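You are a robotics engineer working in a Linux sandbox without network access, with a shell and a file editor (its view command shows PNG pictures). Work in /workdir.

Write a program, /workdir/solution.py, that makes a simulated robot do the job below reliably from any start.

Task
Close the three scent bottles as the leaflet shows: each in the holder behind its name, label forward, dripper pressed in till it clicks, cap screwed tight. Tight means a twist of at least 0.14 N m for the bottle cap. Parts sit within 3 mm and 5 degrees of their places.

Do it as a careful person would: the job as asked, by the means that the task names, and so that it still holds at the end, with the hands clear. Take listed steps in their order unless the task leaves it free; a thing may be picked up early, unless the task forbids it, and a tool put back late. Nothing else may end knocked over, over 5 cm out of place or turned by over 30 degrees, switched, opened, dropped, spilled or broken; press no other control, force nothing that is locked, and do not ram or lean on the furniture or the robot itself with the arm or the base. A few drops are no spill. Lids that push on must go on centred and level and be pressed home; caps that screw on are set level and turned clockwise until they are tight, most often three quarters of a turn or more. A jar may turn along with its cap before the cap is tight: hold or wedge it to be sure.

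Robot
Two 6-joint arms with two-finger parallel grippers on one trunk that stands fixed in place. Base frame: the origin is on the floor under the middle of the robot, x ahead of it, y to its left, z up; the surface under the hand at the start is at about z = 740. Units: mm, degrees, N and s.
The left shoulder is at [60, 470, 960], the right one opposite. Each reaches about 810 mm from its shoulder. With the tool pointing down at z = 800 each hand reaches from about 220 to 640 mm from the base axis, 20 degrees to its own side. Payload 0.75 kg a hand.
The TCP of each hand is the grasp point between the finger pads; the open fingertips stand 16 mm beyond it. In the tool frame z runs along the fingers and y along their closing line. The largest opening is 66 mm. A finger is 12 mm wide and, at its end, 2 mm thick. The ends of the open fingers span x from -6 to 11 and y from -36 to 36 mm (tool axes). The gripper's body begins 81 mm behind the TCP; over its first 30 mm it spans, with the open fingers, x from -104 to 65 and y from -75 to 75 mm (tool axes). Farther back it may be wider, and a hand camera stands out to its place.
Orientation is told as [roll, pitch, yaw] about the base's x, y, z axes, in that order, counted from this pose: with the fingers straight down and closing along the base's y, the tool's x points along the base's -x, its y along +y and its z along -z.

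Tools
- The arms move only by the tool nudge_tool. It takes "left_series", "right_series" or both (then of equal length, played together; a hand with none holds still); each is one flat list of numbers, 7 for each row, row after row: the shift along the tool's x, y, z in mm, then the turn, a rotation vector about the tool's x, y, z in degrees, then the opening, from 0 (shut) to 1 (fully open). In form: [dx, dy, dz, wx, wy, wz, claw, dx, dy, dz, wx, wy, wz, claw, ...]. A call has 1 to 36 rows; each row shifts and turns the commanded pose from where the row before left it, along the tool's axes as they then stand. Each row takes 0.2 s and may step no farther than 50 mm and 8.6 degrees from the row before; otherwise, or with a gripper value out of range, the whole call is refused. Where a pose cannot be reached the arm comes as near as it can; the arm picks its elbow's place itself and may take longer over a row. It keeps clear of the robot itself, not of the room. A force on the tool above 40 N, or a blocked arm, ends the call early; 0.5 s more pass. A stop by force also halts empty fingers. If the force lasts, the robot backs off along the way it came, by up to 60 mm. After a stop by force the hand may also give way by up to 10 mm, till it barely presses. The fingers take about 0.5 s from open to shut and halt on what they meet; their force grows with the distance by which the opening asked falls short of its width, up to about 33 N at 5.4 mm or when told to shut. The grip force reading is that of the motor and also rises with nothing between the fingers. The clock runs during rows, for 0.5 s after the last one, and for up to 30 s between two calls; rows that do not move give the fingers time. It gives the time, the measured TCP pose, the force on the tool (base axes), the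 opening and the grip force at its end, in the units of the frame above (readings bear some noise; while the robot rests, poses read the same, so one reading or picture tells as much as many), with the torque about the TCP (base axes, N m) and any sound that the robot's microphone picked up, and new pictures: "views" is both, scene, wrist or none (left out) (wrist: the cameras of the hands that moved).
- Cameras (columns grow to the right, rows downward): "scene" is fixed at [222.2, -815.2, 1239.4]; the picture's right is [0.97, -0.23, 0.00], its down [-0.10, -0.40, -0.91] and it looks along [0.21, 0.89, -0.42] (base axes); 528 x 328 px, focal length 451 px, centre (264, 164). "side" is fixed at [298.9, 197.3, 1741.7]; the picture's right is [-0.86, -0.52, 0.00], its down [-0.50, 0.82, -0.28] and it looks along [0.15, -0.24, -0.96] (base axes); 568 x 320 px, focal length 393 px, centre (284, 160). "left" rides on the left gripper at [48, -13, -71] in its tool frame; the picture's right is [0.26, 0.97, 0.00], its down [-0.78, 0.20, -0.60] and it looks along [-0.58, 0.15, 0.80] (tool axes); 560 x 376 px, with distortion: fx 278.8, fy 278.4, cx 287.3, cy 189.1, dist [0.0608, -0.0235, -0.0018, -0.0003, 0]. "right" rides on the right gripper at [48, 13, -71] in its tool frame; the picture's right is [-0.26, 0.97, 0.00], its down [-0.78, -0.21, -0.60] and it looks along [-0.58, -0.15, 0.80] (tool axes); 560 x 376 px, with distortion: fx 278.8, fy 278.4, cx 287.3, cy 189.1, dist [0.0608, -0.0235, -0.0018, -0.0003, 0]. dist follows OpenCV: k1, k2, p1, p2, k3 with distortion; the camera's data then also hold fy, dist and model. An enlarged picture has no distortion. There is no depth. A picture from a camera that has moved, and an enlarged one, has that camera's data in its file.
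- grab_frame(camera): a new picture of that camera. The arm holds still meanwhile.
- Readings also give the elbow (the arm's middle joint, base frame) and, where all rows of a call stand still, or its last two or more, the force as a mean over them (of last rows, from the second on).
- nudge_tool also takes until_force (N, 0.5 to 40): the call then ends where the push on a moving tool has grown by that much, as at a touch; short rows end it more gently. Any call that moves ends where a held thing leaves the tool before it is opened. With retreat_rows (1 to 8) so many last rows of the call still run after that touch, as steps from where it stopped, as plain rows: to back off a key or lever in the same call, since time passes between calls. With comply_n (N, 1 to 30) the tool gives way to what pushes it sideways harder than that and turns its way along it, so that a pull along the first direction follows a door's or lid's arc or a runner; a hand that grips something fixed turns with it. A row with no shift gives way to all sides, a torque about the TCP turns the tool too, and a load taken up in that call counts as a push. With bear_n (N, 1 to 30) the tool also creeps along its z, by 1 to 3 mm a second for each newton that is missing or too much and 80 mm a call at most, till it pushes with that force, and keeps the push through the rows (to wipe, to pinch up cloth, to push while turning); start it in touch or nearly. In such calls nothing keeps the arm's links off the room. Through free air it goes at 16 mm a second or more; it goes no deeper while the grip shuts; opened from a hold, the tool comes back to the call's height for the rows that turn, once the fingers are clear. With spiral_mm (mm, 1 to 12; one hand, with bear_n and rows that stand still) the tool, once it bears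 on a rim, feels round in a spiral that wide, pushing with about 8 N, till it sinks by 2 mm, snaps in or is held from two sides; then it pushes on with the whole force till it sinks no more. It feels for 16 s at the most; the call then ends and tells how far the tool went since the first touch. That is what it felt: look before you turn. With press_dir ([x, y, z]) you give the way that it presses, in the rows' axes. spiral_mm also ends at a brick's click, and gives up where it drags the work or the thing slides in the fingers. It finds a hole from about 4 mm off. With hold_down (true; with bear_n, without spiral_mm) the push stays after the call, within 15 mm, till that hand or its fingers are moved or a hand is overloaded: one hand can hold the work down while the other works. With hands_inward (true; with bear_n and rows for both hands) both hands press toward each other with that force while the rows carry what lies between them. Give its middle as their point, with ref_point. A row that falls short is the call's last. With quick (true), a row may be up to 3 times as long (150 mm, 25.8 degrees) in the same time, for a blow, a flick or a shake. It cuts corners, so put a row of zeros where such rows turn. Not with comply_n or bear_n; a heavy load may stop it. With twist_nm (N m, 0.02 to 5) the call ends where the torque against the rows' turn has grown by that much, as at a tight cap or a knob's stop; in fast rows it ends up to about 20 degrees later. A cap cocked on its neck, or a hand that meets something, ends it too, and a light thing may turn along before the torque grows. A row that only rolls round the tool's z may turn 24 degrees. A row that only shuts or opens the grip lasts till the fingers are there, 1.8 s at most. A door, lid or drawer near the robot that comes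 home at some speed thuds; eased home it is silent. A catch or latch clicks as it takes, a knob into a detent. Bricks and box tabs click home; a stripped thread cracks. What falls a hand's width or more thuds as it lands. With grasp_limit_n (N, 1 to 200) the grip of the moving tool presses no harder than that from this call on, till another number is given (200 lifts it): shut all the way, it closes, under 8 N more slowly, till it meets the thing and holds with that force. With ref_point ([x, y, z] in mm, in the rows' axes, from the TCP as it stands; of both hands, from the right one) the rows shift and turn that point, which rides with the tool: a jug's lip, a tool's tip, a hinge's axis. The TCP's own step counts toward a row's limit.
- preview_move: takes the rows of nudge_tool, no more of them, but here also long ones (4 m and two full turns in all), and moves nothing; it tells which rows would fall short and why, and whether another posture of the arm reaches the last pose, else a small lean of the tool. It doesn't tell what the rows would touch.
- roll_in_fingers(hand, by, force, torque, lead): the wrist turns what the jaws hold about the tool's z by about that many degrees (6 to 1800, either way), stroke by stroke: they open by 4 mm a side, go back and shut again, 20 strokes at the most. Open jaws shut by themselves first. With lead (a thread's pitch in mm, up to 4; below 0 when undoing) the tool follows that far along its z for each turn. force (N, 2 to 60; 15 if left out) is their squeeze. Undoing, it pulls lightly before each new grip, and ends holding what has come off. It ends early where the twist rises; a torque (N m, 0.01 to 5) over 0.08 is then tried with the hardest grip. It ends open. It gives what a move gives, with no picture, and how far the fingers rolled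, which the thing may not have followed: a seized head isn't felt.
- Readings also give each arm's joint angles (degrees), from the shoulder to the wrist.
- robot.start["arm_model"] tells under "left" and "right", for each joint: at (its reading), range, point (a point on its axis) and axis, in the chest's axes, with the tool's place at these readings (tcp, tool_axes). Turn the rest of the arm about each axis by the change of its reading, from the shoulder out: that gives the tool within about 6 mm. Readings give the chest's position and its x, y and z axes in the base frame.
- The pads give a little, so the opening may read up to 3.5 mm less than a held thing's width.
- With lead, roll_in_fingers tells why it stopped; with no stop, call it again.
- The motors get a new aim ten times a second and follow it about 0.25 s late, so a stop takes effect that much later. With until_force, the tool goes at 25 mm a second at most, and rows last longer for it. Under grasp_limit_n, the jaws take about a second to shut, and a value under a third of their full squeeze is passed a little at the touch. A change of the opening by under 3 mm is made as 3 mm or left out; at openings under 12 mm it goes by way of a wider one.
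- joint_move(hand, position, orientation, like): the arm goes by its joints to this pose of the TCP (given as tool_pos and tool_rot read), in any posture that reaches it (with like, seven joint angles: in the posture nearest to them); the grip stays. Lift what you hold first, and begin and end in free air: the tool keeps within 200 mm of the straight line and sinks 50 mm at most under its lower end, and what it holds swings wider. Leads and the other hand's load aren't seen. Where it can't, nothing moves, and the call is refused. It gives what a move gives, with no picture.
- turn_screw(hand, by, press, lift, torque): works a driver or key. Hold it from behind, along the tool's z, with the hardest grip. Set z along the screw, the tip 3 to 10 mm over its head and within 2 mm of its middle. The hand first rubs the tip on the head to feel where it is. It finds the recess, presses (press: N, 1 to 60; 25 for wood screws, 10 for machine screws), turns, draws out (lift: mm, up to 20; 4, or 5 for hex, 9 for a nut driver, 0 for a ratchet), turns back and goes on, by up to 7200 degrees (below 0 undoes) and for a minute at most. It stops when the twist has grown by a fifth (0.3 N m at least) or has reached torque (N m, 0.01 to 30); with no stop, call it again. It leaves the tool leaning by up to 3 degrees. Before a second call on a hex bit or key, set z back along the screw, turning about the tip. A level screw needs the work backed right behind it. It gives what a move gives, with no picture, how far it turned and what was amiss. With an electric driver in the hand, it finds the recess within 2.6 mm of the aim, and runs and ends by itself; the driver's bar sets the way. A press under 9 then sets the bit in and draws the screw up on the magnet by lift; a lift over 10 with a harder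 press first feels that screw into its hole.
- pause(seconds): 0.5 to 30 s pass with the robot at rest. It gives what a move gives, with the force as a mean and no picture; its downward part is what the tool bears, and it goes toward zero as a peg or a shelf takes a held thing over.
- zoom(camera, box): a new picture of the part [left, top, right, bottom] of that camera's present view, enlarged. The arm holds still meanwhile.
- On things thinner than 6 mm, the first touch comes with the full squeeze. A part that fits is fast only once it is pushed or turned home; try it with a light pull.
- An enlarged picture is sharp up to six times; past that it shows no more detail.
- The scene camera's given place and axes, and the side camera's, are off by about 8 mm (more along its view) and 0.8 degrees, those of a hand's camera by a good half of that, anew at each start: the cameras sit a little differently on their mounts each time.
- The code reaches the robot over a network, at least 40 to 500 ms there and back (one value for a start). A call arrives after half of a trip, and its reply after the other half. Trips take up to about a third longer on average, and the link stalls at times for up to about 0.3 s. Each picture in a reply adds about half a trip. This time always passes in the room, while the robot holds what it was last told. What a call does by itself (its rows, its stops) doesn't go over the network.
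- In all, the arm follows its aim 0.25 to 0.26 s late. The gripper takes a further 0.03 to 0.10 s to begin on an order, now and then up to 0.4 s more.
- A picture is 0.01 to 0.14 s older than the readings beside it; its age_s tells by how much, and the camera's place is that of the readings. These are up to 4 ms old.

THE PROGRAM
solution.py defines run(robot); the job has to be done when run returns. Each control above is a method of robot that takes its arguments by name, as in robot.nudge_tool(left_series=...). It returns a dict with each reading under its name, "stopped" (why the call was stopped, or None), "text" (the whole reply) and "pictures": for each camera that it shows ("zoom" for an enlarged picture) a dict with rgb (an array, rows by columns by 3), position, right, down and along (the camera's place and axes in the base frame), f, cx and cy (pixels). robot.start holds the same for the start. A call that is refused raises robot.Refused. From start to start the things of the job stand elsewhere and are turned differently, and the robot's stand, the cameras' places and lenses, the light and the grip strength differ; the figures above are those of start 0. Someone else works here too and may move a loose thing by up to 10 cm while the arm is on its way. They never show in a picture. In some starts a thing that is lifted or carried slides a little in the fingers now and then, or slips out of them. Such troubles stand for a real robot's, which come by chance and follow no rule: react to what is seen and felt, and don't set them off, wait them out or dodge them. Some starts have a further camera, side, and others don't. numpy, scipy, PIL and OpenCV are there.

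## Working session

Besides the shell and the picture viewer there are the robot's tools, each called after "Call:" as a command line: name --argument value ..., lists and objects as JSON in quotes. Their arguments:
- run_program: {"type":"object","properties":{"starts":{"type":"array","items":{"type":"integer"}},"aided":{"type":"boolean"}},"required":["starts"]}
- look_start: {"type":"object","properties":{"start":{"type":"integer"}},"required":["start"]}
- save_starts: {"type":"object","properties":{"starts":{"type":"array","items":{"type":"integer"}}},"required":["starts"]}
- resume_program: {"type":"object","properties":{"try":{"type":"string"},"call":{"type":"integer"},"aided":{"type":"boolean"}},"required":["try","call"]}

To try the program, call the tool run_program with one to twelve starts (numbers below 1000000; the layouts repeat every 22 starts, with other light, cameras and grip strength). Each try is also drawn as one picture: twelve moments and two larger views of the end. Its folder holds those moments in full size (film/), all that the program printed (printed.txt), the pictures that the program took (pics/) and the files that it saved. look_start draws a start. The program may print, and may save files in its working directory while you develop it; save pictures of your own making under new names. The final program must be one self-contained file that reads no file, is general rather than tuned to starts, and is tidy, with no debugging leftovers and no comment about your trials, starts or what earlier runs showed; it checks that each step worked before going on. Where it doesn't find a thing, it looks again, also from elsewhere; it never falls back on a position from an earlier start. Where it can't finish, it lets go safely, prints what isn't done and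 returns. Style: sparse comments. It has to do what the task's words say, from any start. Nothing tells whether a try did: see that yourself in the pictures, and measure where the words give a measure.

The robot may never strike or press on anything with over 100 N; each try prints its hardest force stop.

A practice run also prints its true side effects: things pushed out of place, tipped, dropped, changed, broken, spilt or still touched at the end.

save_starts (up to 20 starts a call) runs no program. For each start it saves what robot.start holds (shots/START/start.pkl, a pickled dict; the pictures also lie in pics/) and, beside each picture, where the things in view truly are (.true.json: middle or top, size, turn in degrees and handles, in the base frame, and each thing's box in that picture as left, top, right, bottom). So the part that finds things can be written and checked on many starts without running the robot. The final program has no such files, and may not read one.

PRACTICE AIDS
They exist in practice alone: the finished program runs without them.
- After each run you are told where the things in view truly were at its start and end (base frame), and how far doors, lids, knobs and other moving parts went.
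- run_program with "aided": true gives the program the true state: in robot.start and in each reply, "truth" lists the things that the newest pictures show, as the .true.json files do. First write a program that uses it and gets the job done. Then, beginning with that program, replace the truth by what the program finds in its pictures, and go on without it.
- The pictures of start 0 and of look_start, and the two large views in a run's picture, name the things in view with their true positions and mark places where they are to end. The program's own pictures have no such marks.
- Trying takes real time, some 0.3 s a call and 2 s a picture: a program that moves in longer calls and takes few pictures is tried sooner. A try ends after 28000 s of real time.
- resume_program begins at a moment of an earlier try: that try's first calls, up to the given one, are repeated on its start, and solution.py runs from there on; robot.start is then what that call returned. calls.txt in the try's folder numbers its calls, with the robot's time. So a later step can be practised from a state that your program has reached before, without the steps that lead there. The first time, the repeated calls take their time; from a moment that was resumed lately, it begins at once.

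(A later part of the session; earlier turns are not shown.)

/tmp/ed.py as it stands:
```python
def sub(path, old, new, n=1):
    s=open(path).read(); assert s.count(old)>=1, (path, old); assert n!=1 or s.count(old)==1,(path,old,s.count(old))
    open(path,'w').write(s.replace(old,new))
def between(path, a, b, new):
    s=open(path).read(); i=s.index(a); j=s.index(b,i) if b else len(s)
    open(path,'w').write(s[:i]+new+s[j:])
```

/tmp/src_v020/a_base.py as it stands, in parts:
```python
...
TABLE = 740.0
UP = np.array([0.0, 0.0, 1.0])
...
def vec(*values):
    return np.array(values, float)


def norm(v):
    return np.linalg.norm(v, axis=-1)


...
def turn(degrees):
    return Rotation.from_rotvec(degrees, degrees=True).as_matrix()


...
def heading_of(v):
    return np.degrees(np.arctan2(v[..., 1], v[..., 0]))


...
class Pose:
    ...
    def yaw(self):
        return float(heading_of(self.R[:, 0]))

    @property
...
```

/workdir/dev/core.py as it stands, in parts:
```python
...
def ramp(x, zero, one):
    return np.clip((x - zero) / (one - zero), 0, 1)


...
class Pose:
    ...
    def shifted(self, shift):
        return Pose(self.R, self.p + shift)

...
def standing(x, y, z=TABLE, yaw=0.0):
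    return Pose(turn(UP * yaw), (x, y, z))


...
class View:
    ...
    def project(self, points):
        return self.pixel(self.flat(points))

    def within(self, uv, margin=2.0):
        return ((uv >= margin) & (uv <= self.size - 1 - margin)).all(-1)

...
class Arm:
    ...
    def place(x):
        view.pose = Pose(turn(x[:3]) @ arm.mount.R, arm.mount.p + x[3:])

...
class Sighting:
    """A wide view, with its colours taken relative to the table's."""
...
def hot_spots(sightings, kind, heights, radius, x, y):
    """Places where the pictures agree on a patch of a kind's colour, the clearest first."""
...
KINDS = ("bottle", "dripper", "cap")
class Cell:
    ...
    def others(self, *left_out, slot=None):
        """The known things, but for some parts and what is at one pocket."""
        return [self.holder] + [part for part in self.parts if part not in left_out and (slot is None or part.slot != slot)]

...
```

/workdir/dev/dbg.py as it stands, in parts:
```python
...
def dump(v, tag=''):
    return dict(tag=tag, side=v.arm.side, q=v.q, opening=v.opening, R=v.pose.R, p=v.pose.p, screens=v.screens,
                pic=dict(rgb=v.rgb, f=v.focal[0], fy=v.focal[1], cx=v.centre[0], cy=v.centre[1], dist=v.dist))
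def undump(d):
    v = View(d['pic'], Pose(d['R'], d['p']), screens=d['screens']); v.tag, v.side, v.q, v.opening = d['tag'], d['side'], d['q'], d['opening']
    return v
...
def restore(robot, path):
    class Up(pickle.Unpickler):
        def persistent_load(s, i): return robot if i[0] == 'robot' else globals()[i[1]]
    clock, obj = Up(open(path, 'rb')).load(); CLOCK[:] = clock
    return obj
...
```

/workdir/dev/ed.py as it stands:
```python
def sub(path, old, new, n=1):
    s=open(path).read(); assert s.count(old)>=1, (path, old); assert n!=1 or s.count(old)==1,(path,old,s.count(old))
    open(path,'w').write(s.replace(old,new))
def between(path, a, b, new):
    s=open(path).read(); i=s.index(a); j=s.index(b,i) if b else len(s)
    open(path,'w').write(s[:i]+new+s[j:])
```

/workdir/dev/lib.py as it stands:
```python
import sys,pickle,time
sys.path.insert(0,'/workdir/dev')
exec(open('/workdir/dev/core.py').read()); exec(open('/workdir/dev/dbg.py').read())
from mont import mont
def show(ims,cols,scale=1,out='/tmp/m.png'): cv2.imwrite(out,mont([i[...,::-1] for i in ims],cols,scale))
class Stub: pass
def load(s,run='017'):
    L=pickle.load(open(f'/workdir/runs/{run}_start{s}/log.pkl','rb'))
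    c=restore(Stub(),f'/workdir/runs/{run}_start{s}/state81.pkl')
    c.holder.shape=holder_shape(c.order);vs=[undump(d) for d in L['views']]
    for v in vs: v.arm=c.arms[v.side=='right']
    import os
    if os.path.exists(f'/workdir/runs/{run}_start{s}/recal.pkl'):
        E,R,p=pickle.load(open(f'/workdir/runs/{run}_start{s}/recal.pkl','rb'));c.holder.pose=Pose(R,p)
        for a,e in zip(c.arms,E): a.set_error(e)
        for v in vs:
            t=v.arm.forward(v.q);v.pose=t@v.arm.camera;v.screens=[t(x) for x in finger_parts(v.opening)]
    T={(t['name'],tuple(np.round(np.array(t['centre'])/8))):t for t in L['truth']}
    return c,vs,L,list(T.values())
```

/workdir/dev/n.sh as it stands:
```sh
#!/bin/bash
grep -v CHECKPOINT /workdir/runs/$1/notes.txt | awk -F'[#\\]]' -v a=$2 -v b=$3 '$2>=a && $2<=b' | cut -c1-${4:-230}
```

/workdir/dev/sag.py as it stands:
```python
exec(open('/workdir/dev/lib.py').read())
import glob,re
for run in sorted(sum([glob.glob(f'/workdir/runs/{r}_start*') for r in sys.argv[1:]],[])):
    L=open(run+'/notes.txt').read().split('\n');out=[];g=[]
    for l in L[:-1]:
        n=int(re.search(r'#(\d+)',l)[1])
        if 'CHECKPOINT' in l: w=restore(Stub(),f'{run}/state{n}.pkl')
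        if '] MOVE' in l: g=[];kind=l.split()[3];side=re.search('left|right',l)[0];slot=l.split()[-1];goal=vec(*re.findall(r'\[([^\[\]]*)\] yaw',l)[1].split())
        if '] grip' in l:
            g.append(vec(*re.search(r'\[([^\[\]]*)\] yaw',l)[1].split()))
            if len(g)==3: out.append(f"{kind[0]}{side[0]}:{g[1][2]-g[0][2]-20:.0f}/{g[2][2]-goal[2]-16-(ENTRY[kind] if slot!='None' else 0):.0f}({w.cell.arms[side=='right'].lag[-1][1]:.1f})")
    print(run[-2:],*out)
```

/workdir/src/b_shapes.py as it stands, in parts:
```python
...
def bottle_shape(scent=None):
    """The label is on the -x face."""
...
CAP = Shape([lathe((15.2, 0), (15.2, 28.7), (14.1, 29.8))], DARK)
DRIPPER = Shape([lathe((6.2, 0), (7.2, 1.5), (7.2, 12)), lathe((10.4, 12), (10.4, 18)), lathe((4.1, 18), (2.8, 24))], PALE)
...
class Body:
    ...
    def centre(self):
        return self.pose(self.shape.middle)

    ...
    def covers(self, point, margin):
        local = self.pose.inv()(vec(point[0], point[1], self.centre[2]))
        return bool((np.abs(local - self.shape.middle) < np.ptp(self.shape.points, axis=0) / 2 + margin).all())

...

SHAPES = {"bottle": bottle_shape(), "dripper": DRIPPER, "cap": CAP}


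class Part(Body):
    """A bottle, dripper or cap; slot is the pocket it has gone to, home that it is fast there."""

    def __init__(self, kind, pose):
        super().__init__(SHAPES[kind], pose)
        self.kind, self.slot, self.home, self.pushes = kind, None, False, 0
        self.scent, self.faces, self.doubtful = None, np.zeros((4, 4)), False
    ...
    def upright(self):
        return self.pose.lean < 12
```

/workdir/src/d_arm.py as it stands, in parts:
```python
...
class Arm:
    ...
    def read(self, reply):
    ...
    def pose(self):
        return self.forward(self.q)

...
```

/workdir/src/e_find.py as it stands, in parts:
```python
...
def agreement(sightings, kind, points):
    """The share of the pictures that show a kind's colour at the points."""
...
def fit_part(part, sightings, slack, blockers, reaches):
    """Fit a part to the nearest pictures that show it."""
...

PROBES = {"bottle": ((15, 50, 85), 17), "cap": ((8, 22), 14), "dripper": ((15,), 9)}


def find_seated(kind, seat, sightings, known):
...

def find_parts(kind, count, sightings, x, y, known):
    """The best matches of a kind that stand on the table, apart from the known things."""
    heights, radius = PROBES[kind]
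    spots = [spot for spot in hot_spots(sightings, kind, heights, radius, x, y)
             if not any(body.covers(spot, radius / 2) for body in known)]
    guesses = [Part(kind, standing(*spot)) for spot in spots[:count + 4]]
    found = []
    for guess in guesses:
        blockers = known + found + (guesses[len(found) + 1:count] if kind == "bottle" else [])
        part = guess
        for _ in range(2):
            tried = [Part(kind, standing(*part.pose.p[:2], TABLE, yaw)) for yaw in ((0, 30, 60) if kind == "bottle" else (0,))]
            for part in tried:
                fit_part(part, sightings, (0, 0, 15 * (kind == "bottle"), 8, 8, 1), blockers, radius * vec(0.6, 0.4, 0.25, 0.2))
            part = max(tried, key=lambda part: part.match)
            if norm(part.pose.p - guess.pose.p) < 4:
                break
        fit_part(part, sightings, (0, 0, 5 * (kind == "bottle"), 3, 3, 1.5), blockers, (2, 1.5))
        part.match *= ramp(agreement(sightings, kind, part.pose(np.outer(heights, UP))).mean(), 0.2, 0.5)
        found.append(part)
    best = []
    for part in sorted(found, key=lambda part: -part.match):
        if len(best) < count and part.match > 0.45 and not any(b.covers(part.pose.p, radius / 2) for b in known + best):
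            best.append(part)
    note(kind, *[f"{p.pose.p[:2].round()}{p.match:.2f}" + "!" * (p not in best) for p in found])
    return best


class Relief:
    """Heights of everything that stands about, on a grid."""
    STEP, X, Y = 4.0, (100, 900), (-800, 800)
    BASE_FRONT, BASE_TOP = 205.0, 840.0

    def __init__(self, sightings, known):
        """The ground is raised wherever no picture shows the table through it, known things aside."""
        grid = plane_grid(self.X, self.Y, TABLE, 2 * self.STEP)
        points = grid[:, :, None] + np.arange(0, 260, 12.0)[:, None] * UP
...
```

Call:
run_program --starts '[96,97,98,99]' --aided true

```text
start 96: the program ran to its end; ended at 1853 s after 1184 calls; force stops 0; side effects: none; picture: runs/023_start96/film.png
truly, at the start (base frame, mm): spearmint scent bottle middle [523.0, 61.0, 788.0], turned -46.0 degrees; eucalyptus scent bottle middle [640.0, 21.0, 788.0], turned 10.0 degrees; rosemary scent bottle middle [372.0, 48.0, 788.0], turned -102.0 degrees; dripper middle [387.0, -166.0, 752.0], turned 58.0 degrees; bottle cap middle [493.0, -337.0, 755.0], turned 98.0 degrees; dripper middle [379.0, -220.0, 752.0], turned 110.0 degrees; bottle cap middle [558.0, -333.0, 755.0], turned 44.0 degrees; dripper middle [445.0, -346.0, 752.0], turned 118.0 degrees; bottle cap middle [625.0, -300.0, 755.0], turned -6.0 degrees; notched rail middle [423.0, 255.0, 750.0], turned -90.0 degrees; notched rail middle [475.0, 255.0, 750.0], turned -90.0 degrees; foot cup middle [448.0, -510.0, 752.0], turned -86.0 degrees; square tube middle [618.0, -430.0, 790.0], turned -87.0 degrees; pattern screen middle [543.0, -495.0, 750.0], turned -96.0 degrees; light slat middle [448.0, 378.0, 749.0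], turned 0.0 degrees; light slat middle [448.0, 426.0, 749.0], turned 0.0 degrees
truly, at the end (base frame, mm): spearmint scent bottle middle [538.0, -58.0, 796.0], turned -91.0 degrees; eucalyptus scent bottle middle [538.0, -130.0, 796.0], turned -92.0 degrees; rosemary scent bottle middle [538.0, -202.0, 796.0], turned -91.0 degrees; dripper middle [538.0, -202.0, 844.0], turned -45.0 degrees; bottle cap middle [538.0, -130.0, 844.0], turned 138.0 degrees; dripper middle [538.0, -58.0, 844.0], turned 51.0 degrees; bottle cap middle [538.0, -202.0, 844.0], turned 99.0 degrees; dripper middle [538.0, -130.0, 844.0], turned 134.0 degrees; bottle cap middle [538.0, -58.0, 844.0], turned 71.0 degrees; light slat middle [448.0, 426.0, 749.0], turned 0.0 degrees; light slat middle [448.0, 378.0, 749.0], turned 0.0 degrees; dark slat middle [448.0, 474.0, 749.0], turned 0.0 degrees; foot cup middle [448.0, -510.0, 752.0], turned -86.0 degrees; notched rail middle [423.0, 255.0, 750.0], turned -90.0 degrees; notched rail middle [475.0, 255.0, 750.0], turned -90.0 degrees; pattern screen middle [543.0, -495.0, 750.0], turned -96.0 degrees
{'bottle': [], 'dripper': [], 'cap': []}
end [1852.8, 1184]

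start 97: the program ran to its end; ended at 1480 s after 1135 calls; force stops 0; side effects: none; picture: runs/023_start97/film.png
truly, at the start (base frame, mm): spearmint scent bottle middle [531.0, 175.0, 788.0], turned -78.0 degrees; eucalyptus scent bottle middle [601.0, 162.0, 788.0], turned 126.0 degrees; rosemary scent bottle middle [464.0, 204.0, 788.0], turned -80.0 degrees; dripper middle [390.0, -79.0, 752.0], turned 100.0 degrees; bottle cap middle [346.0, -184.0, 755.0], turned -80.0 degrees; dripper middle [457.0, -154.0, 752.0], turned 106.0 degrees; bottle cap middle [532.0, -211.0, 755.0], turned 98.0 degrees; dripper middle [429.0, -236.0, 752.0], turned 27.0 degrees; bottle cap middle [540.0, -275.0, 755.0], turned 121.0 degrees; notched rail middle [423.0, 355.0, 750.0], turned -90.0 degrees
truly, at the end (base frame, mm): spearmint scent bottle middle [538.0, 42.0, 796.0], turned -92.0 degrees; eucalyptus scent bottle middle [538.0, -30.0, 796.0], turned -91.0 degrees; rosemary scent bottle middle [538.0, -102.0, 796.0], turned -91.0 degrees; dripper middle [538.0, 42.0, 844.0], turned 97.0 degrees; bottle cap middle [538.0, 42.0, 844.0], turned -82.0 degrees; dripper middle [538.0, -30.0, 844.0], turned 154.0 degrees; bottle cap middle [538.0, -30.0, 844.0], turned 152.0 degrees; dripper middle [538.0, -102.0, 844.0], turned 85.0 degrees; bottle cap middle [538.0, -102.0, 844.0], turned -146.0 degrees; notched rail middle [423.0, 355.0, 750.0], turned -90.0 degrees; light slat middle [448.0, 478.0, 749.0], turned 0.0 degrees; foot cup middle [448.0, -410.0, 752.0], turned -86.0 degrees; notched rail middle [475.0, 355.0, 750.0], turned -90.0 degrees; light slat middle [448.0, 526.0, 749.0], turned 0.0 degrees; dark slat middle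 [448.0, 574.0, 749.0], turned 0.0 degrees; pattern screen middle [543.0, -395.0, 750.0], turned -96.0 degrees
{'bottle': [], 'dripper': [], 'cap': []}
end [1479.6, 1135]

start 98: the program ran to its end; ended at 1383 s after 1100 calls; force stops 0; side effects: none; picture: runs/023_start98/film.png
truly, at the start (base frame, mm): spearmint scent bottle middle [417.0, 75.0, 788.0], turned -85.0 degrees; eucalyptus scent bottle middle [526.0, 157.0, 788.0], turned 11.0 degrees; rosemary scent bottle middle [345.0, 24.0, 788.0], turned -66.0 degrees; dripper middle [438.0, -47.0, 752.0], turned 89.0 degrees; bottle cap middle [452.0, -256.0, 755.0], turned 58.0 degrees; dripper middle [357.0, -63.0, 752.0], turned 103.0 degrees; bottle cap middle [548.0, -239.0, 755.0], turned 78.0 degrees; dripper middle [404.0, -124.0, 752.0], turned 106.0 degrees; bottle cap middle [616.0, -193.0, 755.0], turned 105.0 degrees; notched rail middle [423.0, 355.0, 750.0], turned -90.0 degrees; notched rail middle [475.0, 355.0, 750.0], turned -90.0 degrees; foot cup middle [448.0, -410.0, 752.0], turned -86.0 degrees; scent bottle leaflet middle [781.0, 3.0, 873.0], turned -94.0 degrees
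truly, at the end (base frame, mm): spearmint scent bottle middle [538.0, 42.0, 796.0], turned -91.0 degrees; eucalyptus scent bottle middle [538.0, -30.0, 796.0], turned -91.0 degrees; rosemary scent bottle middle [538.0, -102.0, 796.0], turned -89.0 degrees; dripper middle [538.0, -30.0, 844.0], turned 143.0 degrees; bottle cap middle [538.0, 42.0, 844.0], turned 148.0 degrees; bottle cap middle [538.0, -30.0, 844.0], turned 141.0 degrees; dripper middle [538.0, -102.0, 844.0], turned 135.0 degrees; bottle cap middle [538.0, -102.0, 844.0], turned 150.0 degrees; notched rail middle [423.0, 355.0, 750.0], turned -90.0 degrees; foot cup middle [448.0, -410.0, 752.0], turned -86.0 degrees; light slat middle [448.0, 478.0, 749.0], turned 0.0 degrees; notched rail middle [475.0, 355.0, 750.0], turned -90.0 degrees; light slat middle [448.0, 526.0, 749.0], turned 0.0 degrees; dark slat middle [448.0, 574.0, 749.0], turned 0.0 degrees; pattern screen middle [543.0, -395.0, 750.0], turned -96.0 degrees; guide lid middle [448.0, -640.0, 748.0], turned -95.0 degrees
{'bottle': [], 'dripper': [], 'cap': []}
end [1383.0, 1100]

start 99: the program ran to its end; ended at 1069 s after 702 calls; force stops 0; side effects: none; picture: runs/023_start99/film.png
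truly, at the start (base frame, mm): spearmint scent bottle middle [513.0, 164.0, 788.0], turned -94.0 degrees; eucalyptus scent bottle middle [587.0, 149.0, 788.0], turned -94.0 degrees; rosemary scent bottle middle [385.0, 65.0, 788.0], turned -116.0 degrees; dripper middle [402.0, -8.0, 752.0], turned 109.0 degrees; bottle cap middle [496.0, -208.0, 755.0], turned 104.0 degrees; dripper middle [411.0, -137.0, 752.0], turned 73.0 degrees; bottle cap middle [632.0, -138.0, 755.0], turned 65.0 degrees; dripper middle [427.0, -233.0, 752.0], turned -58.0 degrees; bottle cap middle [547.0, -271.0, 755.0], turned 12.0 degrees; square tube middle [618.0, -330.0, 790.0], turned -87.0 degrees; foot cup middle [448.0, -410.0, 752.0], turned -86.0 degrees; pattern screen middle [543.0, -395.0, 750.0], turned -96.0 degrees; notched rail middle [423.0, 355.0, 750.0], turned -90.0 degrees; notched rail middle [475.0, 355.0, 750.0], turned -90.0 degrees
truly, at the end (base frame, mm): spearmint scent bottle middle [538.0, 42.0, 796.0], turned -91.0 degrees; eucalyptus scent bottle middle [538.0, -30.0, 796.0], turned -91.0 degrees; rosemary scent bottle middle [408.0, -125.0, 760.0], turned 53.0 degrees; dripper middle [402.0, -8.0, 752.0], turned 109.0 degrees; bottle cap middle [500.0, -210.0, 755.0], turned 102.0 degrees; dripper middle [440.0, -306.0, 750.0], turned 2.0 degrees; bottle cap middle [632.0, -138.0, 755.0], turned 65.0 degrees; dripper middle [427.0, -233.0, 752.0], turned -58.0 degrees; bottle cap middle [547.0, -271.0, 755.0], turned 12.0 degrees; foot cup middle [448.0, -410.0, 752.0], turned -86.0 degrees; notched rail middle [423.0, 355.0, 750.0], turned -90.0 degrees; light slat middle [448.0, 478.0, 749.0], turned 0.0 degrees; light slat middle [448.0, 526.0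, 749.0], turned 0.0 degrees; notched rail middle [475.0, 355.0, 750.0], turned -90.0 degrees; dark slat middle [448.0, 574.0, 749.0], turned 0.0 degrees; pattern screen middle [543.0, -395.0, 750.0], turned -96.0 degrees
[170s #130] TROUBLE the right arm was stopped: stopped in row 15 (right hand): the held thing left the tool; the commanded pose is now the measured one
[368s #282] TROUBLE no bottle was found within reach
[445s #331] TROUBLE no bottle was found within reach
[522s #377] TROUBLE no bottle was found within reach
[599s #423] TROUBLE no bottle was found within reach
[676s #469] TROUBLE no bottle was found within reach
[752s #515] TROUBLE no bottle was found within reach
[829s #561] TROUBLE no bottle was found within reach
[905s #607] TROUBLE no bottle was found within reach
[982s #653] TROUBLE no bottle was found within reach
[1059s #699] TROUBLE no bottle was found within reach
Stopped: no bottle was found within reach
{'bottle': [2], 'dripper': [0, 1, 2], 'cap': [0, 1, 2]}
end [1068.7, 702]
```

```bash
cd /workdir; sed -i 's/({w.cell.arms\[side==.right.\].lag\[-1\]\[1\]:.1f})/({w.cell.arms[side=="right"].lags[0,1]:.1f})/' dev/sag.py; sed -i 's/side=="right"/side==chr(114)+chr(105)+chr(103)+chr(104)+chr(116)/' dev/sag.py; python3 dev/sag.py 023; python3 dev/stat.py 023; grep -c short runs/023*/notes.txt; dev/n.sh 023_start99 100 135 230
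```

```text
96 br:6/1(-3.3) br:9/2(-3.1) bl:1/2(-2.5) br:3/0(-3.1) dr:2/-1(-3.0) dr:-1/-3(-3.0) dr:-1/0(-3.0) cr:-1/-5(-3.0) cr:1/-1(-3.0) cr:2/1(-3.0)
97 bl:4/1(-3.2) bl:0/0(-3.0) br:1/-1(-2.9) bl:1/2(-2.9) br:3/1(-2.9) dr:1/-2(-2.9) dl:-2/-0(-2.8) dr:-1/-3(-3.1) cr:1/-1(-3.1) cr:-1/-2(-3.1) cl:1/-4(-2.8)
98 br:5/-0(-3.1) bl:2/1(-2.8) bl:1/2(-2.8) dr:1/-2(-3.0) dl:-2/-0(-2.7) dr:2/1(-3.1) cr:2/-1(-3.0) cr:2/1(-3.2) cr:1/-3(-3.1)
99 bl:-0/-1(-2.9) bl:2/1(-2.7)
start96 moves 10 press 12 15 15 tight 81.9:0.21 81.4:0.35 81.6:0.32 81.8:0.18 81.3:0.41 81.3:0.37 81.5:0.26 81.0:0.27 80.9:0.46
     
start97 moves 11 press 18 15 6 tight 81.8:0.2 81.9:0.27 81.6:0.53 82.0:0.4 81.8:0.88 82.1:0.48 81.7:0.6
     
start98 moves 9 press 9 18 15 tight 81.8:0.22 81.3:0.54 81.6:0.6 81.2:0.23 81.0:0.29 81.2:0.35 81.9:0.35 81.8:0.48
     
start99 moves 3 press tight
     #130 ['stopped in row 15 (right hand): the held thing left the tool; the commanded ; #130 TROUBLE the right arm was stopped: stopped in row 15 (rig; #282 TROUBLE no bottle was found within reach; #331 TROUBLE no bottle was found within reach; #377 TROUBLE no bottle was found within reach; #423 TROUBLE no bottle was found within reach; #469 TROUBLE no bottle was found within reach; #515 TROUBLE no bottle was found within reach; #561 TROUBLE no bottle was found within reach; #607 TROUBLE no bottle was found within reach; #653 TROUBLE no bottle was found within reach; #699 TROUBLE no bottle was found within reach
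runs/023_start96/notes.txt:0
runs/023_start97/notes.txt:0
runs/023_start98/notes.txt:0
runs/023_start99/notes.txt:0
[134s #109] seat bottle [540.32  36.11 747.2 ] yaw -0.65 lean [0. 0.] 0.24 0.13
[134s #109] seat bottle [538.67 -35.12 745.48] yaw -0.65 lean [0. 0.] 0.21 0.07
[134s #109] seat bottle [ 537.79 -107.39  748.34] yaw -0.65 lean [0. 0.] 0.2 0.03
[134s #109] bottle [386.  61.]0.77 [515. 158.]0.76 [589. 143.]0.74 [ 525. -397.]0.17!
[134s #109] dripper [ 410. -141.]0.74 [ 425. -237.]0.84 [402. -12.]0.75 [ 731. -198.]0.10! [707. 408.]0.37! [ 728. -406.]0.07! [ 731. -432.]0.22!
[134s #109] cap [ 632. -145.]0.97 [ 545. -277.]0.87 [ 495. -213.]0.97 [ 659. -318.]0.10! [ 532. -480.]0.32!
[134s #109] label [0.69 0.   0.   0.  ] [0.09 0.54 0.19 0.29] [-0.38 -0.47]
[134s #109] label [0.87 0.   0.   0.  ] [0.27 0.52 0.   0.61] [0.46 0.48]
[134s #109] label [0.9 0.  0.  0. ] [0.36 0.49 0.   0.62] [0.89 0.35]
[134s #109] MOVE bottle [386.12  60.84 739.35] yaw -25.53 lean [0. 0.] 0.11 right 44.47 25.0 [ 537.85 -107.55  748.5 ] yaw -0.65 lean [0. 0.] 2
[145s #113] look bottle [387.87  61.82 736.81] yaw -26.83 lean [0. 0.] moved [ 1.75  0.98 -2.54] 0.88 193
[147s #115] label [0.83 0.   0.   0.  ] [0.2  1.01 0.19 0.29] [-0.42 -0.5 ]
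[152s #119] look bottle [386.85  60.99 737.3 ] yaw -26.05 lean [0. 0.] moved [-1.02 -0.83  0.49] 0.96 114
[156s #122] look bottle [386.96  60.98 737.69] yaw -26.34 lean [0. 0.] moved [ 0.11 -0.    0.39] 0.91 133
[159s #125] grip bottle [388.49  61.85 737.68] yaw -27.68 lean [-0.28 -0.34] slid [ 1.36  1.14 -0.01] 0.86 105 20.4 33.3
[164s #128] grip bottle [388.6   65.43 765.3 ] yaw -27.13 lean [-0.33 -0.73] slid [-0.51 -0.17 -0.03] 0.9 106 20.4 32.6
[170s #130] TEXT nudge_tool ['stopped in row 15 (right hand): the held thing left the tool; the commanded pose is now the measured one']
[170s #130] TROUBLE the right arm was stopped: stopped in row 15 (right hand): the held thing left the tool; the commanded pose is now the measured one
```

View /workdir/runs/023_start99/film.png

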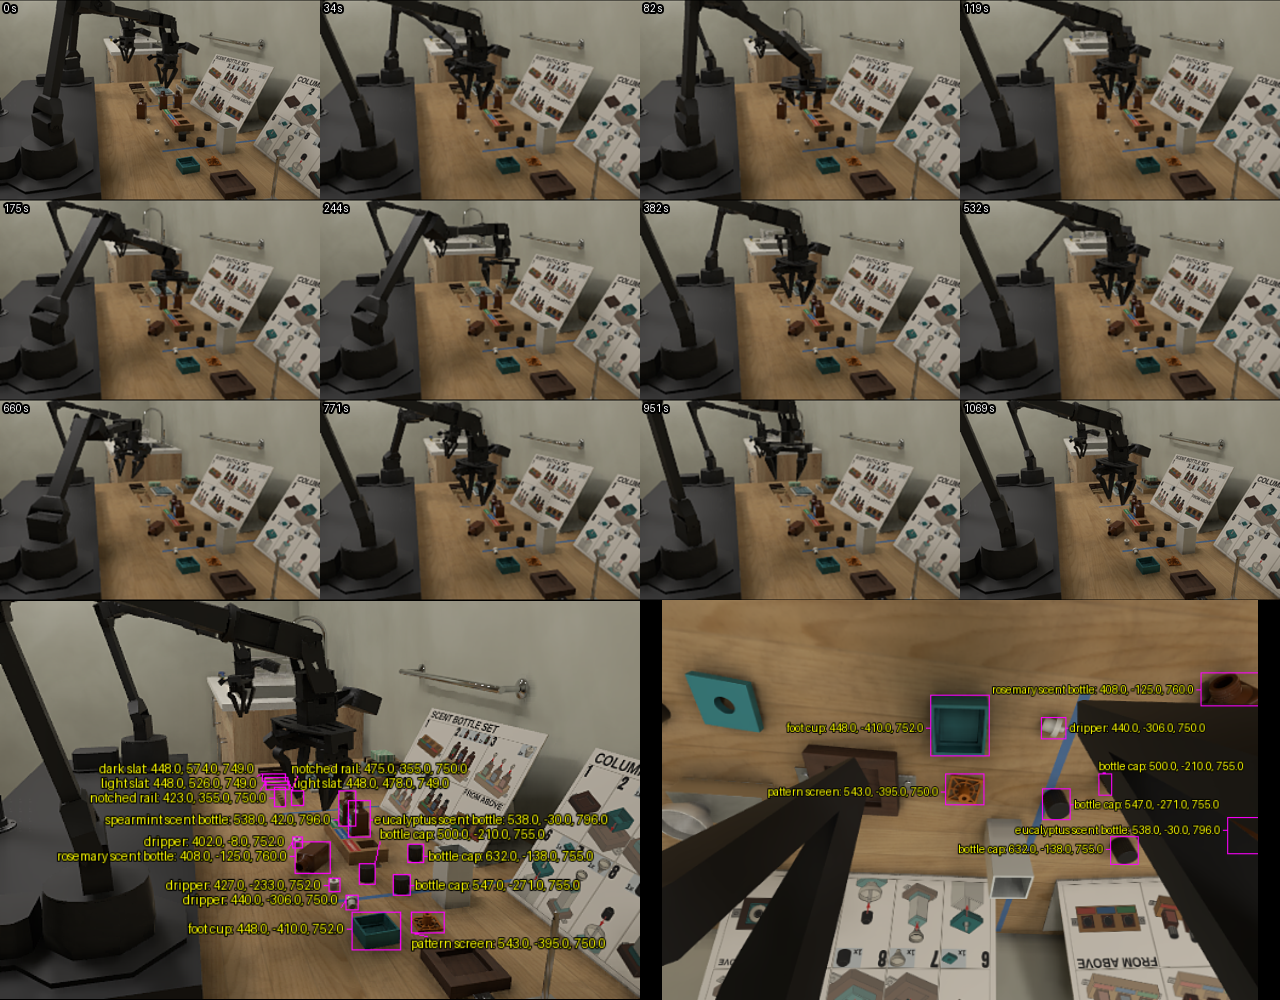

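```bash
cd /workdir && grep "stroke " runs/023_start97/notes.txt | cut -c1-200 | awk '$5>0.17'; cat > /tmp/e2.py <<'EOF'
exec(open('/workdir/dev/ed.py').read())
A='/workdir/src/a_base.py'
sub(A,'''        return float(heading_of(self.R[:, 0]))
''','''        return float(heading_of(np.cross(self.R[:, 1], UP)))
''')
B='/workdir/src/b_shapes.py'
sub(B,'''SHAPES = {"bottle": bottle_shape(), "dripper": DRIPPER, "cap": CAP}
''','''SHAPES = {"bottle": bottle_shape(), "dripper": DRIPPER, "cap": CAP}
LEANS = {"bottle": (0, 90), "dripper": (0, 73, 142, 180), "cap": (0, 90, 180)}


def resting(kind, place, heading=0.0, lean=0.0):
    """The pose of a part on the table, its middle above a place and its top leaning towards a heading."""
    shape, R = SHAPES[kind], turn(UP * heading) @ turn(vec(0, lean, 0))
    return Pose(R, (*(place[:2] - R[:2] @ shape.middle), TABLE - (shape.points @ R[2]).min()))
''')
EOF
python3 /tmp/e2.py; python3 dev/build.py; cat > dev/fall1.py <<'EOF'
exec(open('/workdir/dev/lib.py').read())
import glob
note=lambda *a:None
def case(run):
    L=pickle.load(open(f'/workdir/runs/{run}/log.pkl','rb'))
    st=sorted(glob.glob(f'/workdir/runs/{run}/state*.pkl'),key=lambda s:int(s.split('state')[-1][:-4]))[-1]
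    cell=restore(Stub(),st).cell
    views=L['kept'][-2] if run.startswith('022') else L['kept'][-1]
    S=[Sighting(undump(d),cell.holder) for d in views]
    T={}
    for n,kw,r,p in L['rec'][-110:] if run.startswith('022') else L['rec'][-45:]:
        for t in r.get('truth') or []:
            if t['name'] in('dripper','bottle cap') or t['name'].endswith('scent bottle'):
                for k in [k for k in T if k[0]==t['name'] and norm(vec(*k[1])-t['centre'])<9]: del T[k]
                T[t['name'],tuple(t['centre'])]=t
    cell.parts=[p for p in cell.parts if p.home]
    T=[t for t in T.values() if t['centre'][2]<758 or 'scent' in t['name'] and t['centre'][2]<790]
    return cell,S,T,L
RUNS=[f'022_start{s}' for s in (88,89,90,91,92,93,95)]+['023_start99']
if __name__=='__main__':
  for run in RUNS:
    cell,S,T,L=case(run);y=cell.holder.pose.p[1];print(run,len(S))
    for kind,hs,rad in (('bottle',(12,28),17),('dripper',(12,),9),('cap',(8,22),14)):
        spots=[s for s in hot_spots(S[:8],kind,hs,rad,(225,750),(y-440,y+440)) if not any(b.covers(s,rad/2) for b in cell.others())]
        for t in T:
            if kind in t['name'].split()[-1]:
                d=[norm(s-t['centre'][:2]) for s in spots];print('  ',kind,t['centre'],t['tilt'],'rank',int(np.argmin(d)),'of',len(d),'dist',round(min(d)))
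EOF
python3 dev/fall1.py
```

```text
[882s #710] stroke 81.78 0.2 16 16 22 23 15 28 22 27.8 33.2 [-1.25 -0.61  0.15]
[892s #718] stroke 81.9 0.27 38 40 27.8 33.4 [-1.46 -1.33  0.  ]
[903s #727] stroke 81.64 0.53 35 32 63 27.7 32.8 [-1.49 -1.18 -0.11]
[1182s #925] stroke 81.95 0.4 22 33 30 30 21 31 30 46 27.7 33.8 [-1.63 -0.98 -0.38]
[1190s #932] stroke 81.75 0.88 99 28.1 33.5 [-1.68 -1.02  0.08]
[1461s #1120] stroke 82.08 0.48 34 32 32 54 28.9 32.9 [-0.45  1.31 -0.15]
[1469s #1127] stroke 81.65 0.6 72 27.8 32.2 [-0.5   0.56 -0.15]
022_start88 14
   dripper [360.0, -36.0, 751.0] 142 rank 0 of 48 dist 4
   dripper [324.0, -150.0, 752.0] 0 rank 1 of 48 dist 6
   dripper [692.0, -94.0, 750.0] 73 rank 2 of 48 dist 2
   cap [508.0, -283.0, 755.0] 0 rank 2 of 5 dist 25
   cap [387.0, -124.0, 755.0] 88 rank 1 of 5 dist 8
   cap [459.0, -213.0, 755.0] 180 rank 0 of 5 dist 0
   cap [489.0, -254.0, 755.0] 88 rank 2 of 5 dist 13
022_start89 14
   dripper [414.0, -125.0, 750.0] 73 rank 1 of 61 dist 6
   dripper [428.0, -427.0, 750.0] 73 rank 2 of 61 dist 4
   dripper [405.0, -320.0, 750.0] 73 rank 0 of 61 dist 0
   cap [555.0, -372.0, 755.0] 0 rank 6 of 7 dist 55
   cap [456.0, -24.0, 755.0] 0 rank 1 of 7 dist 5
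   cap [609.0, -72.0, 755.0] 88 rank 2 of 7 dist 10
   cap [501.0, -371.0, 755.0] 180 rank 0 of 7 dist 3
022_start90 14
   bottle [512.0, 173.0, 788.0] 1 rank 1 of 4 dist 136
   bottle [643.0, 42.0, 768.0] 90 rank 1 of 4 dist 49
   bottle [646.0, 58.0, 760.0] 90 rank 1 of 4 dist 41
   bottle [430.0, -30.0, 788.0] 0 rank 2 of 4 dist 10
   bottle [264.0, 44.0, 760.0] 90 rank 0 of 4 dist 41
   dripper [388.0, -30.0, 752.0] 0 rank 2 of 62 dist 3
   dripper [383.0, -57.0, 750.0] 73 rank 1 of 62 dist 2
   dripper [440.0, -208.0, 752.0] 0 rank 0 of 62 dist 1
   cap [461.0, -262.0, 755.0] 0 rank 1 of 5 dist 7
   cap [538.0, -215.0, 755.0] 0 rank 0 of 5 dist 5
   cap [609.0, -241.0, 755.0] 0 rank 2 of 5 dist 5
022_start91 14
   bottle [430.0, 77.0, 788.0] 0 rank 1 of 6 dist 78
   bottle [338.0, 35.0, 760.0] 90 rank 4 of 6 dist 13
   bottle [668.0, 132.0, 760.0] 90 rank 3 of 6 dist 28
   bottle [388.0, 139.0, 788.0] 0 rank 0 of 6 dist 14
   dripper [383.0, -17.0, 752.0] 0 rank 0 of 55 dist 1
   dripper [428.0, -104.0, 752.0] 0 rank 1 of 55 dist 1
   dripper [420.0, -163.0, 752.0] 0 rank 2 of 55 dist 3
   cap [571.0, -266.0, 755.0] 0 rank 2 of 6 dist 10
   cap [524.0, -257.0, 755.0] 0 rank 1 of 6 dist 7
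   cap [598.0, -187.0, 755.0] 0 rank 0 of 6 dist 7
022_start92 14
   dripper [252.0, -62.0, 750.0] 73 rank 2 of 57 dist 13
   dripper [463.0, -269.0, 751.0] 142 rank 0 of 57 dist 8
   dripper [328.0, 134.0, 752.0] 180 rank 1 of 57 dist 3
   cap [602.0, -307.0, 755.0] 0 rank 6 of 7 dist 36
   cap [560.0, -222.0, 755.0] 180 rank 1 of 7 dist 13
   cap [309.0, -374.0, 755.0] 89 rank 0 of 7 dist 14
   cap [711.0, -415.0, 755.0] 88 rank 2 of 7 dist 13
022_start93 14
   dripper [423.0, -45.0, 750.0] 73 rank 0 of 52 dist 3
   dripper [706.0, -175.0, 750.0] 79 rank 2 of 52 dist 4
   dripper [335.0, -109.0, 750.0] 73 rank 1 of 52 dist 3
   cap [468.0, -279.0, 755.0] 0 rank 0 of 7 dist 53
   cap [458.0, -220.0, 755.0] 88 rank 0 of 7 dist 8
   cap [592.0, 56.0, 755.0] 0 rank 2 of 7 dist 10
   cap [408.0, -185.0, 755.0] 90 rank 1 of 7 dist 6
022_start95 14
   dripper [379.0, -12.0, 750.0] 73 rank 0 of 53 dist 3
   dripper [362.0, -80.0, 750.0] 73 rank 1 of 53 dist 5
   dripper [594.0, -4.0, 750.0] 73 rank 2 of 53 dist 10
   cap [490.0, -274.0, 755.0] 180 rank 0 of 6 dist 2
   cap [597.0, -64.0, 755.0] 89 rank 1 of 6 dist 48
   cap [631.0, -76.0, 755.0] 89 rank 1 of 6 dist 12
023_start99 14
   bottle [408.0, -125.0, 760.0] 90 rank 1 of 3 dist 24
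   dripper [402.0, -8.0, 752.0] 0 rank 0 of 64 dist 3
   dripper [440.0, -306.0, 750.0] 73 rank 2 of 64 dist 12
   dripper [427.0, -233.0, 752.0] 0 rank 1 of 64 dist 5
   cap [500.0, -210.0, 755.0] 0 rank 2 of 5 dist 3
   cap [632.0, -138.0, 755.0] 0 rank 1 of 5 dist 8
   cap [547.0, -271.0, 755.0] 0 rank 0 of 5 dist 7
```

```bash
cd /workdir && cat > /tmp/e3.py <<'EOF'
exec(open('/workdir/dev/ed.py').read())
F='/workdir/src/e_find.py'
between(F,'def find_parts(','class Relief','''def rest_poses(kind, place, leans, shifts=(0,)):
    """Starting poses for a fit: each lean, turned every way that looks different."""
    poses = []
    for lean in leans:
        headings = range(0, 360, 30) if lean % 180 else (0, 30, 60) if kind == "bottle" else (0,)
        poses += [resting(kind, place, heading, lean).shifted(shift * turn(UP * heading)[:, 0])
                  for heading in headings for shift in shifts]
    return poses


def fit_resting(kind, poses, sightings, blockers):
    """The part that fits best, of those started from some poses on the table."""
    coarse = PROBES[kind][1] * vec(0.6, 0.4, 0.25, 0.2)
    tried = [Part(kind, pose) for pose in poses]
    for count, turning, doubt, reaches in ((len(tried), 15, 8, coarse), (6, 15, 8, coarse), (3, 5, 3, (2, 1.5, 1))):
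        tried = tried[:count]
        for part in tried:
            fit_part(part, sightings, (0, 0, turning * part.sided, doubt, doubt, 1), blockers, reaches)
        tried.sort(key=lambda part: -part.match)
    part = tried[0]
    part.match *= ramp(agreement(sightings, kind, part.pose(np.outer(PROBES[kind][0], UP))).mean(), 0.2, 0.5)
    return part


def find_parts(kind, count, sightings, x, y, known, fallen):
    """The best matches of a kind on the table, apart from the known things; fallen ones too, if asked."""
    heights, radius = PROBES[kind]

    def spots(heights, taken):
        return [spot for spot in hot_spots(sightings, kind, heights, radius, x, y)
                if not any(body.covers(spot, radius / 2) for body in taken)]

    guesses = [Part(kind, standing(*spot)) for spot in spots(heights, known)[:count + 4]]
    found = []
    for guess in guesses:
        blockers = known + found + (guesses[len(found) + 1:count] if kind == "bottle" and not fallen else [])
        found.append(fit_resting(kind, rest_poses(kind, guess.pose.p, (0,)), sightings, blockers))
    sure = [part for part in found if part.match > 0.7]
    if fallen and len(sure) < count:
        shifts = (-36, -12, 12, 36) if kind == "bottle" else (0,)
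        for spot in spots(LYING_PROBES[kind], known + sure)[:2 * (count - len(sure)) + 2]:
            found.append(fit_resting(kind, rest_poses(kind, spot, LEANS[kind][1:2], shifts), sightings, known + sure))
    best = []
    for part in sorted(found, key=lambda part: -part.match):
        if len(best) < count and part.match > 0.45 and not any(b.covers(part.centre, radius / 2) for b in known + best):
            best.append(part)
    note(kind, *[f"{p.centre[:2].round()}{p.pose.lean:.0f}:{p.match:.2f}" + "!" * (p not in best) for p in found])
    return best


''')
sub(F,'''"dripper": ((15,), 9)}
''','''"dripper": ((15,), 9)}
LYING_PROBES = {"bottle": (12, 28), "cap": (8, 22), "dripper": (11,)}
''')
B='/workdir/src/b_shapes.py'
sub(B,'''        return self.pose.lean < 12
''','''        return self.pose.lean < 12

    @property
    def sided(self):
        """Whether it looks different when turned about the vertical."""
        return self.kind == "bottle" or 12 < self.pose.lean < 168
''')
EOF
python3 /tmp/e3.py; python3 dev/build.py; cat > dev/fall2.py <<'EOF'
__name__='x';exec(open('/workdir/dev/fall1.py').read())
note=print
for run in RUNS:
    cell,S,T,L=case(run);y=cell.holder.pose.p[1];print(run,len(S));t0=time.time()
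    for kind in KINDS:
        n=3-sum(p.kind==kind for p in cell.parts)
        if n:
            print('  truth',[(t['centre'][:2],t['tilt']) for t in T if kind in t['name'].split()[-1]])
            cell.parts+=find_parts(kind,n,S[:8],(225,750),(y-440,y+440),cell.others(),True)
    print('  time',time.time()-t0)
    pickle.dump([(p.kind,p.pose.R,p.pose.p) for p in cell.parts if not p.home],open(f'/tmp/found_{run}.pkl','wb'))
EOF
python3 dev/fall2.py
```

```text
022_start88 14
  truth [([360.0, -36.0], 142), ([324.0, -150.0], 0), ([692.0, -94.0], 73)]
dripper [360. -41.]0:0.64 [ 325. -154.]0:0.86 [692. -96.]0:0.64 [ 750. -134.]0:0.35! [ 601. -351.]0:0.35! [696. 404.]0:0.14! [ 737. -335.]0:0.31! [361. -41.]73:0.59! [694. -97.]73:0.62! [ 751. -137.]73:0.31! [ 746. -336.]73:0.43! [ 601. -350.]73:0.36! [718. 265.]73:0.40!
  truth [([508.0, -283.0], 0), ([387.0, -124.0], 88), ([459.0, -213.0], 180), ([489.0, -254.0], 88)]
cap [ 459. -217.]0:0.77 [ 387. -126.]0:0.52! [ 489. -259.]0:0.54! [ 661. -315.]0:0.14! [ 610. -284.]0:0.04! [ 387. -127.]90:0.87 [ 489. -258.]90:1.00 [ 661. -320.]90:0.20! [ 605. -290.]90:0.08!
  time 14.285282611846924
022_start89 14
  truth [([414.0, -125.0], 73), ([428.0, -427.0], 73), ([405.0, -320.0], 73)]
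dripper [ 406. -323.]0:0.55! [ 415. -127.]0:0.58! [ 429. -427.]0:0.52! [701. 312.]0:0.26! [ 603. -450.]0:0.29! [538. 302.]0:0.30! [633. 294.]0:0.37! [ 406. -322.]73:0.78 [ 416. -127.]73:0.72 [ 429. -428.]73:0.76 [716. 322.]73:0.62! [ 605. -454.]73:0.34! [696.  21.]73:0.38! [539. 301.]73:0.38! [640. 294.]73:0.42!
  truth [([555.0, -372.0], 0), ([456.0, -24.0], 0), ([609.0, -72.0], 88), ([501.0, -371.0], 180)]
cap [ 502. -373.]0:0.86 [458. -26.]0:0.94 [610. -73.]0:0.34! [ 732. -306.]0:0.00! [ 660. -416.]0:0.12! [ 725. -262.]0:0.12! [ 609. -380.]0:0.01! [611. -75.]90:0.89 [ 729. -293.]90:0.06! [ 663. -413.]90:0.20! [ 733. -255.]90:0.15!
  time 15.458482503890991
022_start90 14
  truth [([512.0, 173.0], 1), ([643.0, 42.0], 90), ([646.0, 58.0], 90), ([430.0, -30.0], 0), ([264.0, 44.0], 90)]
bottle [294.  61.]0:0.35! [431. -29.]0:0.85 [ 535. -391.]0:0.14! [272.  47.]90:0.17! [648.  60.]90:0.80 [ 519. -419.]90:0.16!
  truth [([388.0, -30.0], 0), ([383.0, -57.0], 73), ([440.0, -208.0], 0)]
dripper [ 442. -207.]0:0.74 [390. -29.]0:0.62 [386. -52.]0:0.44! [271.  37.]0:0.34! [696. 415.]0:0.04! [ 605. -345.]0:0.37! [ 742. -329.]0:0.26! [385. -56.]73:0.71 [393. -24.]73:0.24! [275.  38.]73:0.41! [ 750. -328.]73:0.42! [ 604. -345.]73:0.37! [688. 145.]73:0.39!
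  truth [([461.0, -262.0], 0), ([538.0, -215.0], 0), ([609.0, -241.0], 0)]
cap [ 540. -214.]0:0.94 [ 464. -261.]0:0.96 [ 612. -240.]0:0.88 [ 668. -314.]0:0.02! [ 542. -471.]0:0.18!
  time 14.523914337158203
022_start91 14
  truth [([430.0, 77.0], 0), ([338.0, 35.0], 90), ([668.0, 132.0], 90), ([388.0, 139.0], 0)]
bottle [391. 140.]0:0.84 [362.  27.]0:0.18! [655. 168.]0:0.11! [ 531. -393.]0:0.14! [370.  74.]0:0.14! [342.  36.]90:0.83 [673. 132.]90:0.90! [673. 132.]90:0.90 [342.  36.]90:0.83! [ 521. -419.]90:0.08!
  truth [([383.0, -17.0], 0), ([428.0, -104.0], 0), ([420.0, -163.0], 0)]
dripper [387. -17.]0:0.86 [ 432. -104.]0:0.85 [ 424. -162.]0:0.87 [ 749. -250.]0:0.31! [ 605. -347.]0:0.30! [ 743. -331.]0:0.35! [700. 408.]0:0.20!
  truth [([571.0, -266.0], 0), ([524.0, -257.0], 0), ([598.0, -187.0], 0)]
cap [ 602. -187.]0:1.00 [ 528. -257.]0:0.99 [ 574. -266.]0:0.99 [ 663. -312.]0:0.12! [ 540. -469.]0:0.15!
  time 16.943622827529907
022_start92 14
  truth [([252.0, -62.0], 73), ([463.0, -269.0], 142), ([328.0, 134.0], 180)]
dripper [ 472. -268.]0:0.51 [334. 132.]0:0.56 [258. -57.]0:0.75 [707. 367.]0:0.31! [ 748. -392.]0:0.21! [ 748. -379.]0:0.39! [ 709. -243.]0:0.37! [ 472. -267.]73:0.50! [332. 133.]73:0.45! [ 761. -397.]73:0.32! [ 746. -382.]73:0.34! [ 710. -244.]73:0.38! [ 612. -395.]73:0.40!
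  truth [([602.0, -307.0], 0), ([560.0, -222.0], 180), ([309.0, -374.0], 89), ([711.0, -415.0], 88)]
cap [ 318. -376.]0:0.50! [ 570. -220.]0:0.75 [ 725. -414.]0:0.37! [ 687. -353.]0:0.14! [ 547. -521.]0:0.28! [ 753. -243.]0:0.00! [ 631. -331.]0:0.05! [ 318. -375.]90:0.96 [ 722. -413.]90:0.72 [ 673. -365.]90:0.14! [ 552. -525.]90:0.25! [ 747. -241.]90:0.01! [ 630. -325.]90:0.04!
  time 15.956391096115112
022_start93 14
  truth [([423.0, -45.0], 73), ([706.0, -175.0], 79), ([335.0, -109.0], 73)]
dripper [425. -45.]0:0.48! [ 338. -107.]0:0.52! [697. 415.]0:0.24! [ 710. -174.]0:0.52! [ 604. -346.]0:0.35! [ 746. -329.]0:0.45! [ 733. -231.]0:0.30! [424. -44.]73:0.72 [ 336. -108.]73:0.87 [ 708. -174.]73:0.65 [ 748. -331.]73:0.44! [ 603. -345.]73:0.32! [ 735. -234.]73:0.42! [704. 167.]73:0.45! [710. 409.]73:0.00!
  truth [([468.0, -279.0], 0), ([458.0, -220.0], 88), ([592.0, 56.0], 0), ([408.0, -185.0], 90)]
cap [ 460. -219.]0:0.54! [ 410. -183.]0:0.52! [592.  57.]0:0.96 [ 662. -316.]0:0.11! [ 648. -288.]0:0.16! [ 539. -470.]0:0.16! [ 614. -290.]0:0.06! [ 459. -220.]90:0.96 [ 410. -184.]90:0.97 [ 663. -315.]90:0.17! [ 650. -285.]90:0.02! [ 544. -474.]90:0.29! [ 614. -287.]90:0.08!
  time 17.720688104629517
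022_start95 14
  truth [([379.0, -12.0], 73), ([362.0, -80.0], 73), ([594.0, -4.0], 73)]
dripper [380. -17.]0:0.43! [366. -85.]0:0.54! [596. -10.]0:0.53! [704. 410.]0:0.29! [ 602. -351.]0:0.31! [ 738. -336.]0:0.35! [701.  85.]0:0.23! [382. -14.]73:0.77 [365. -83.]73:0.80 [597.  -8.]73:0.81 [713. 407.]73:0.49! [ 602. -350.]73:0.35! [700. 143.]73:0.48! [ 747. -336.]73:0.42! [641. 392.]73:0.60!
  truth [([490.0, -274.0], 180), ([597.0, -64.0], 89), ([631.0, -76.0], 89)]
cap [ 491. -277.]0:1.00 [635. -79.]0:0.51! [ 660. -318.]0:0.11! [ 536. -474.]0:0.12! [ 725. -265.]0:0.09! [ 614. -295.]0:0.06! [634. -80.]90:0.85 [ 662. -319.]90:0.11! [ 540. -476.]90:0.31! [ 725. -268.]90:0.02! [ 614. -291.]90:0.07!
  time 15.812610864639282
023_start99 14
  truth [([408.0, -125.0], 90)]
bottle [ 404. -133.]0:0.25! [ 527. -396.]0:0.18! [ 407. -129.]90:0.82 [ 407. -129.]90:0.81! [ 531. -429.]90:0.19!
  truth [([402.0, -8.0], 0), ([440.0, -306.0], 73), ([427.0, -233.0], 0)]
dripper [402. -11.]0:0.71 [ 425. -237.]0:0.83 [ 437. -313.]0:0.36! [705. 407.]0:0.23! [ 598. -354.]0:0.30! [ 743. -208.]0:0.31! [ 734. -339.]0:0.29! [ 437. -311.]73:0.90 [718. 418.]73:0.36! [ 743. -209.]73:0.38! [ 745. -338.]73:0.36!
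  truth [([500.0, -210.0], 0), ([632.0, -138.0], 0), ([547.0, -271.0], 0)]
cap [ 545. -277.]0:0.95 [ 632. -145.]0:0.92 [ 499. -214.]0:0.94 [ 658. -319.]0:0.12! [ 532. -478.]0:0.35!
  time 17.20960235595703
```

```bash
cd /workdir && cat > /tmp/t.py <<'EOF'
__name__='x';exec(open('/workdir/dev/fall1.py').read())
cell,S,T,L=case('022_start90')
c=vec(264,44,760);ims=[]
for s in S:
    v=s.view;u=v.project(c)
    if v.within(u):
        im=cv2.getRectSubPix(np.ascontiguousarray(v.rgb),(160,160),tuple(u));ims.append(cv2.resize(im,(240,240)))
show(ims,5)
for h in range(0,360,30):
    p=Part('bottle',resting('bottle',c,h,90));fit_part(p,S[:8],(0,0,15,8,8,1),cell.others(),(10,7,4,3,2,1.5));print(h,p.centre,p.pose.yaw,p.match,p.seen,agreement(S[:8],'bottle',p.pose(np.outer((15,50,85),UP))))
EOF
python3 /tmp/t.py
```

```text
0 [268.07  47.57 759.97] 6.619298617296293 0.44440589427947996 25 [0.   0.11 0.86]
30 [272.73  47.05 760.04] 25.971022982389908 0.7905636882313932 26 [0.   0.09 0.77]
60 [265.16  42.54 760.  ] 48.620785469899154 0.32468058374370373 21 [0.   0.   0.77]
90 [269.67  35.89 760.02] 77.33845591074432 0.22012820291886295 23 [0.   0.   0.17]
120 [264.52  40.9  760.  ] 119.89116982788835 0.10283799441249082 22 [0. 0. 0.]
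150 [268.83  49.85 760.03] 157.29254540480989 0.2033369717897759 28 [0.63 0.35 0.  ]
180 [271.19  46.89 759.97] -164.47240513853538 0.546582262797488 30 [0.77 0.06 0.  ]
210 [266.64  43.44 759.98] -147.34912980049123 0.423144336124616 28 [0.77 0.   0.  ]
240 [271.66  45.74 759.96] -125.64315119270623 0.2402343917838348 31 [0.77 0.   0.  ]
270 [264.98  35.91 759.99] -97.6061570107151 0.19268001082607292 22 [0. 0. 0.]
300 [266.62  48.68 759.99] -58.22439529690379 0.0803790529951071 26 [0.   0.09 0.  ]
330 [256.82  51.94 759.99] -32.51841201263149 0.2654807074167938 18 [0.   0.   0.44]
```

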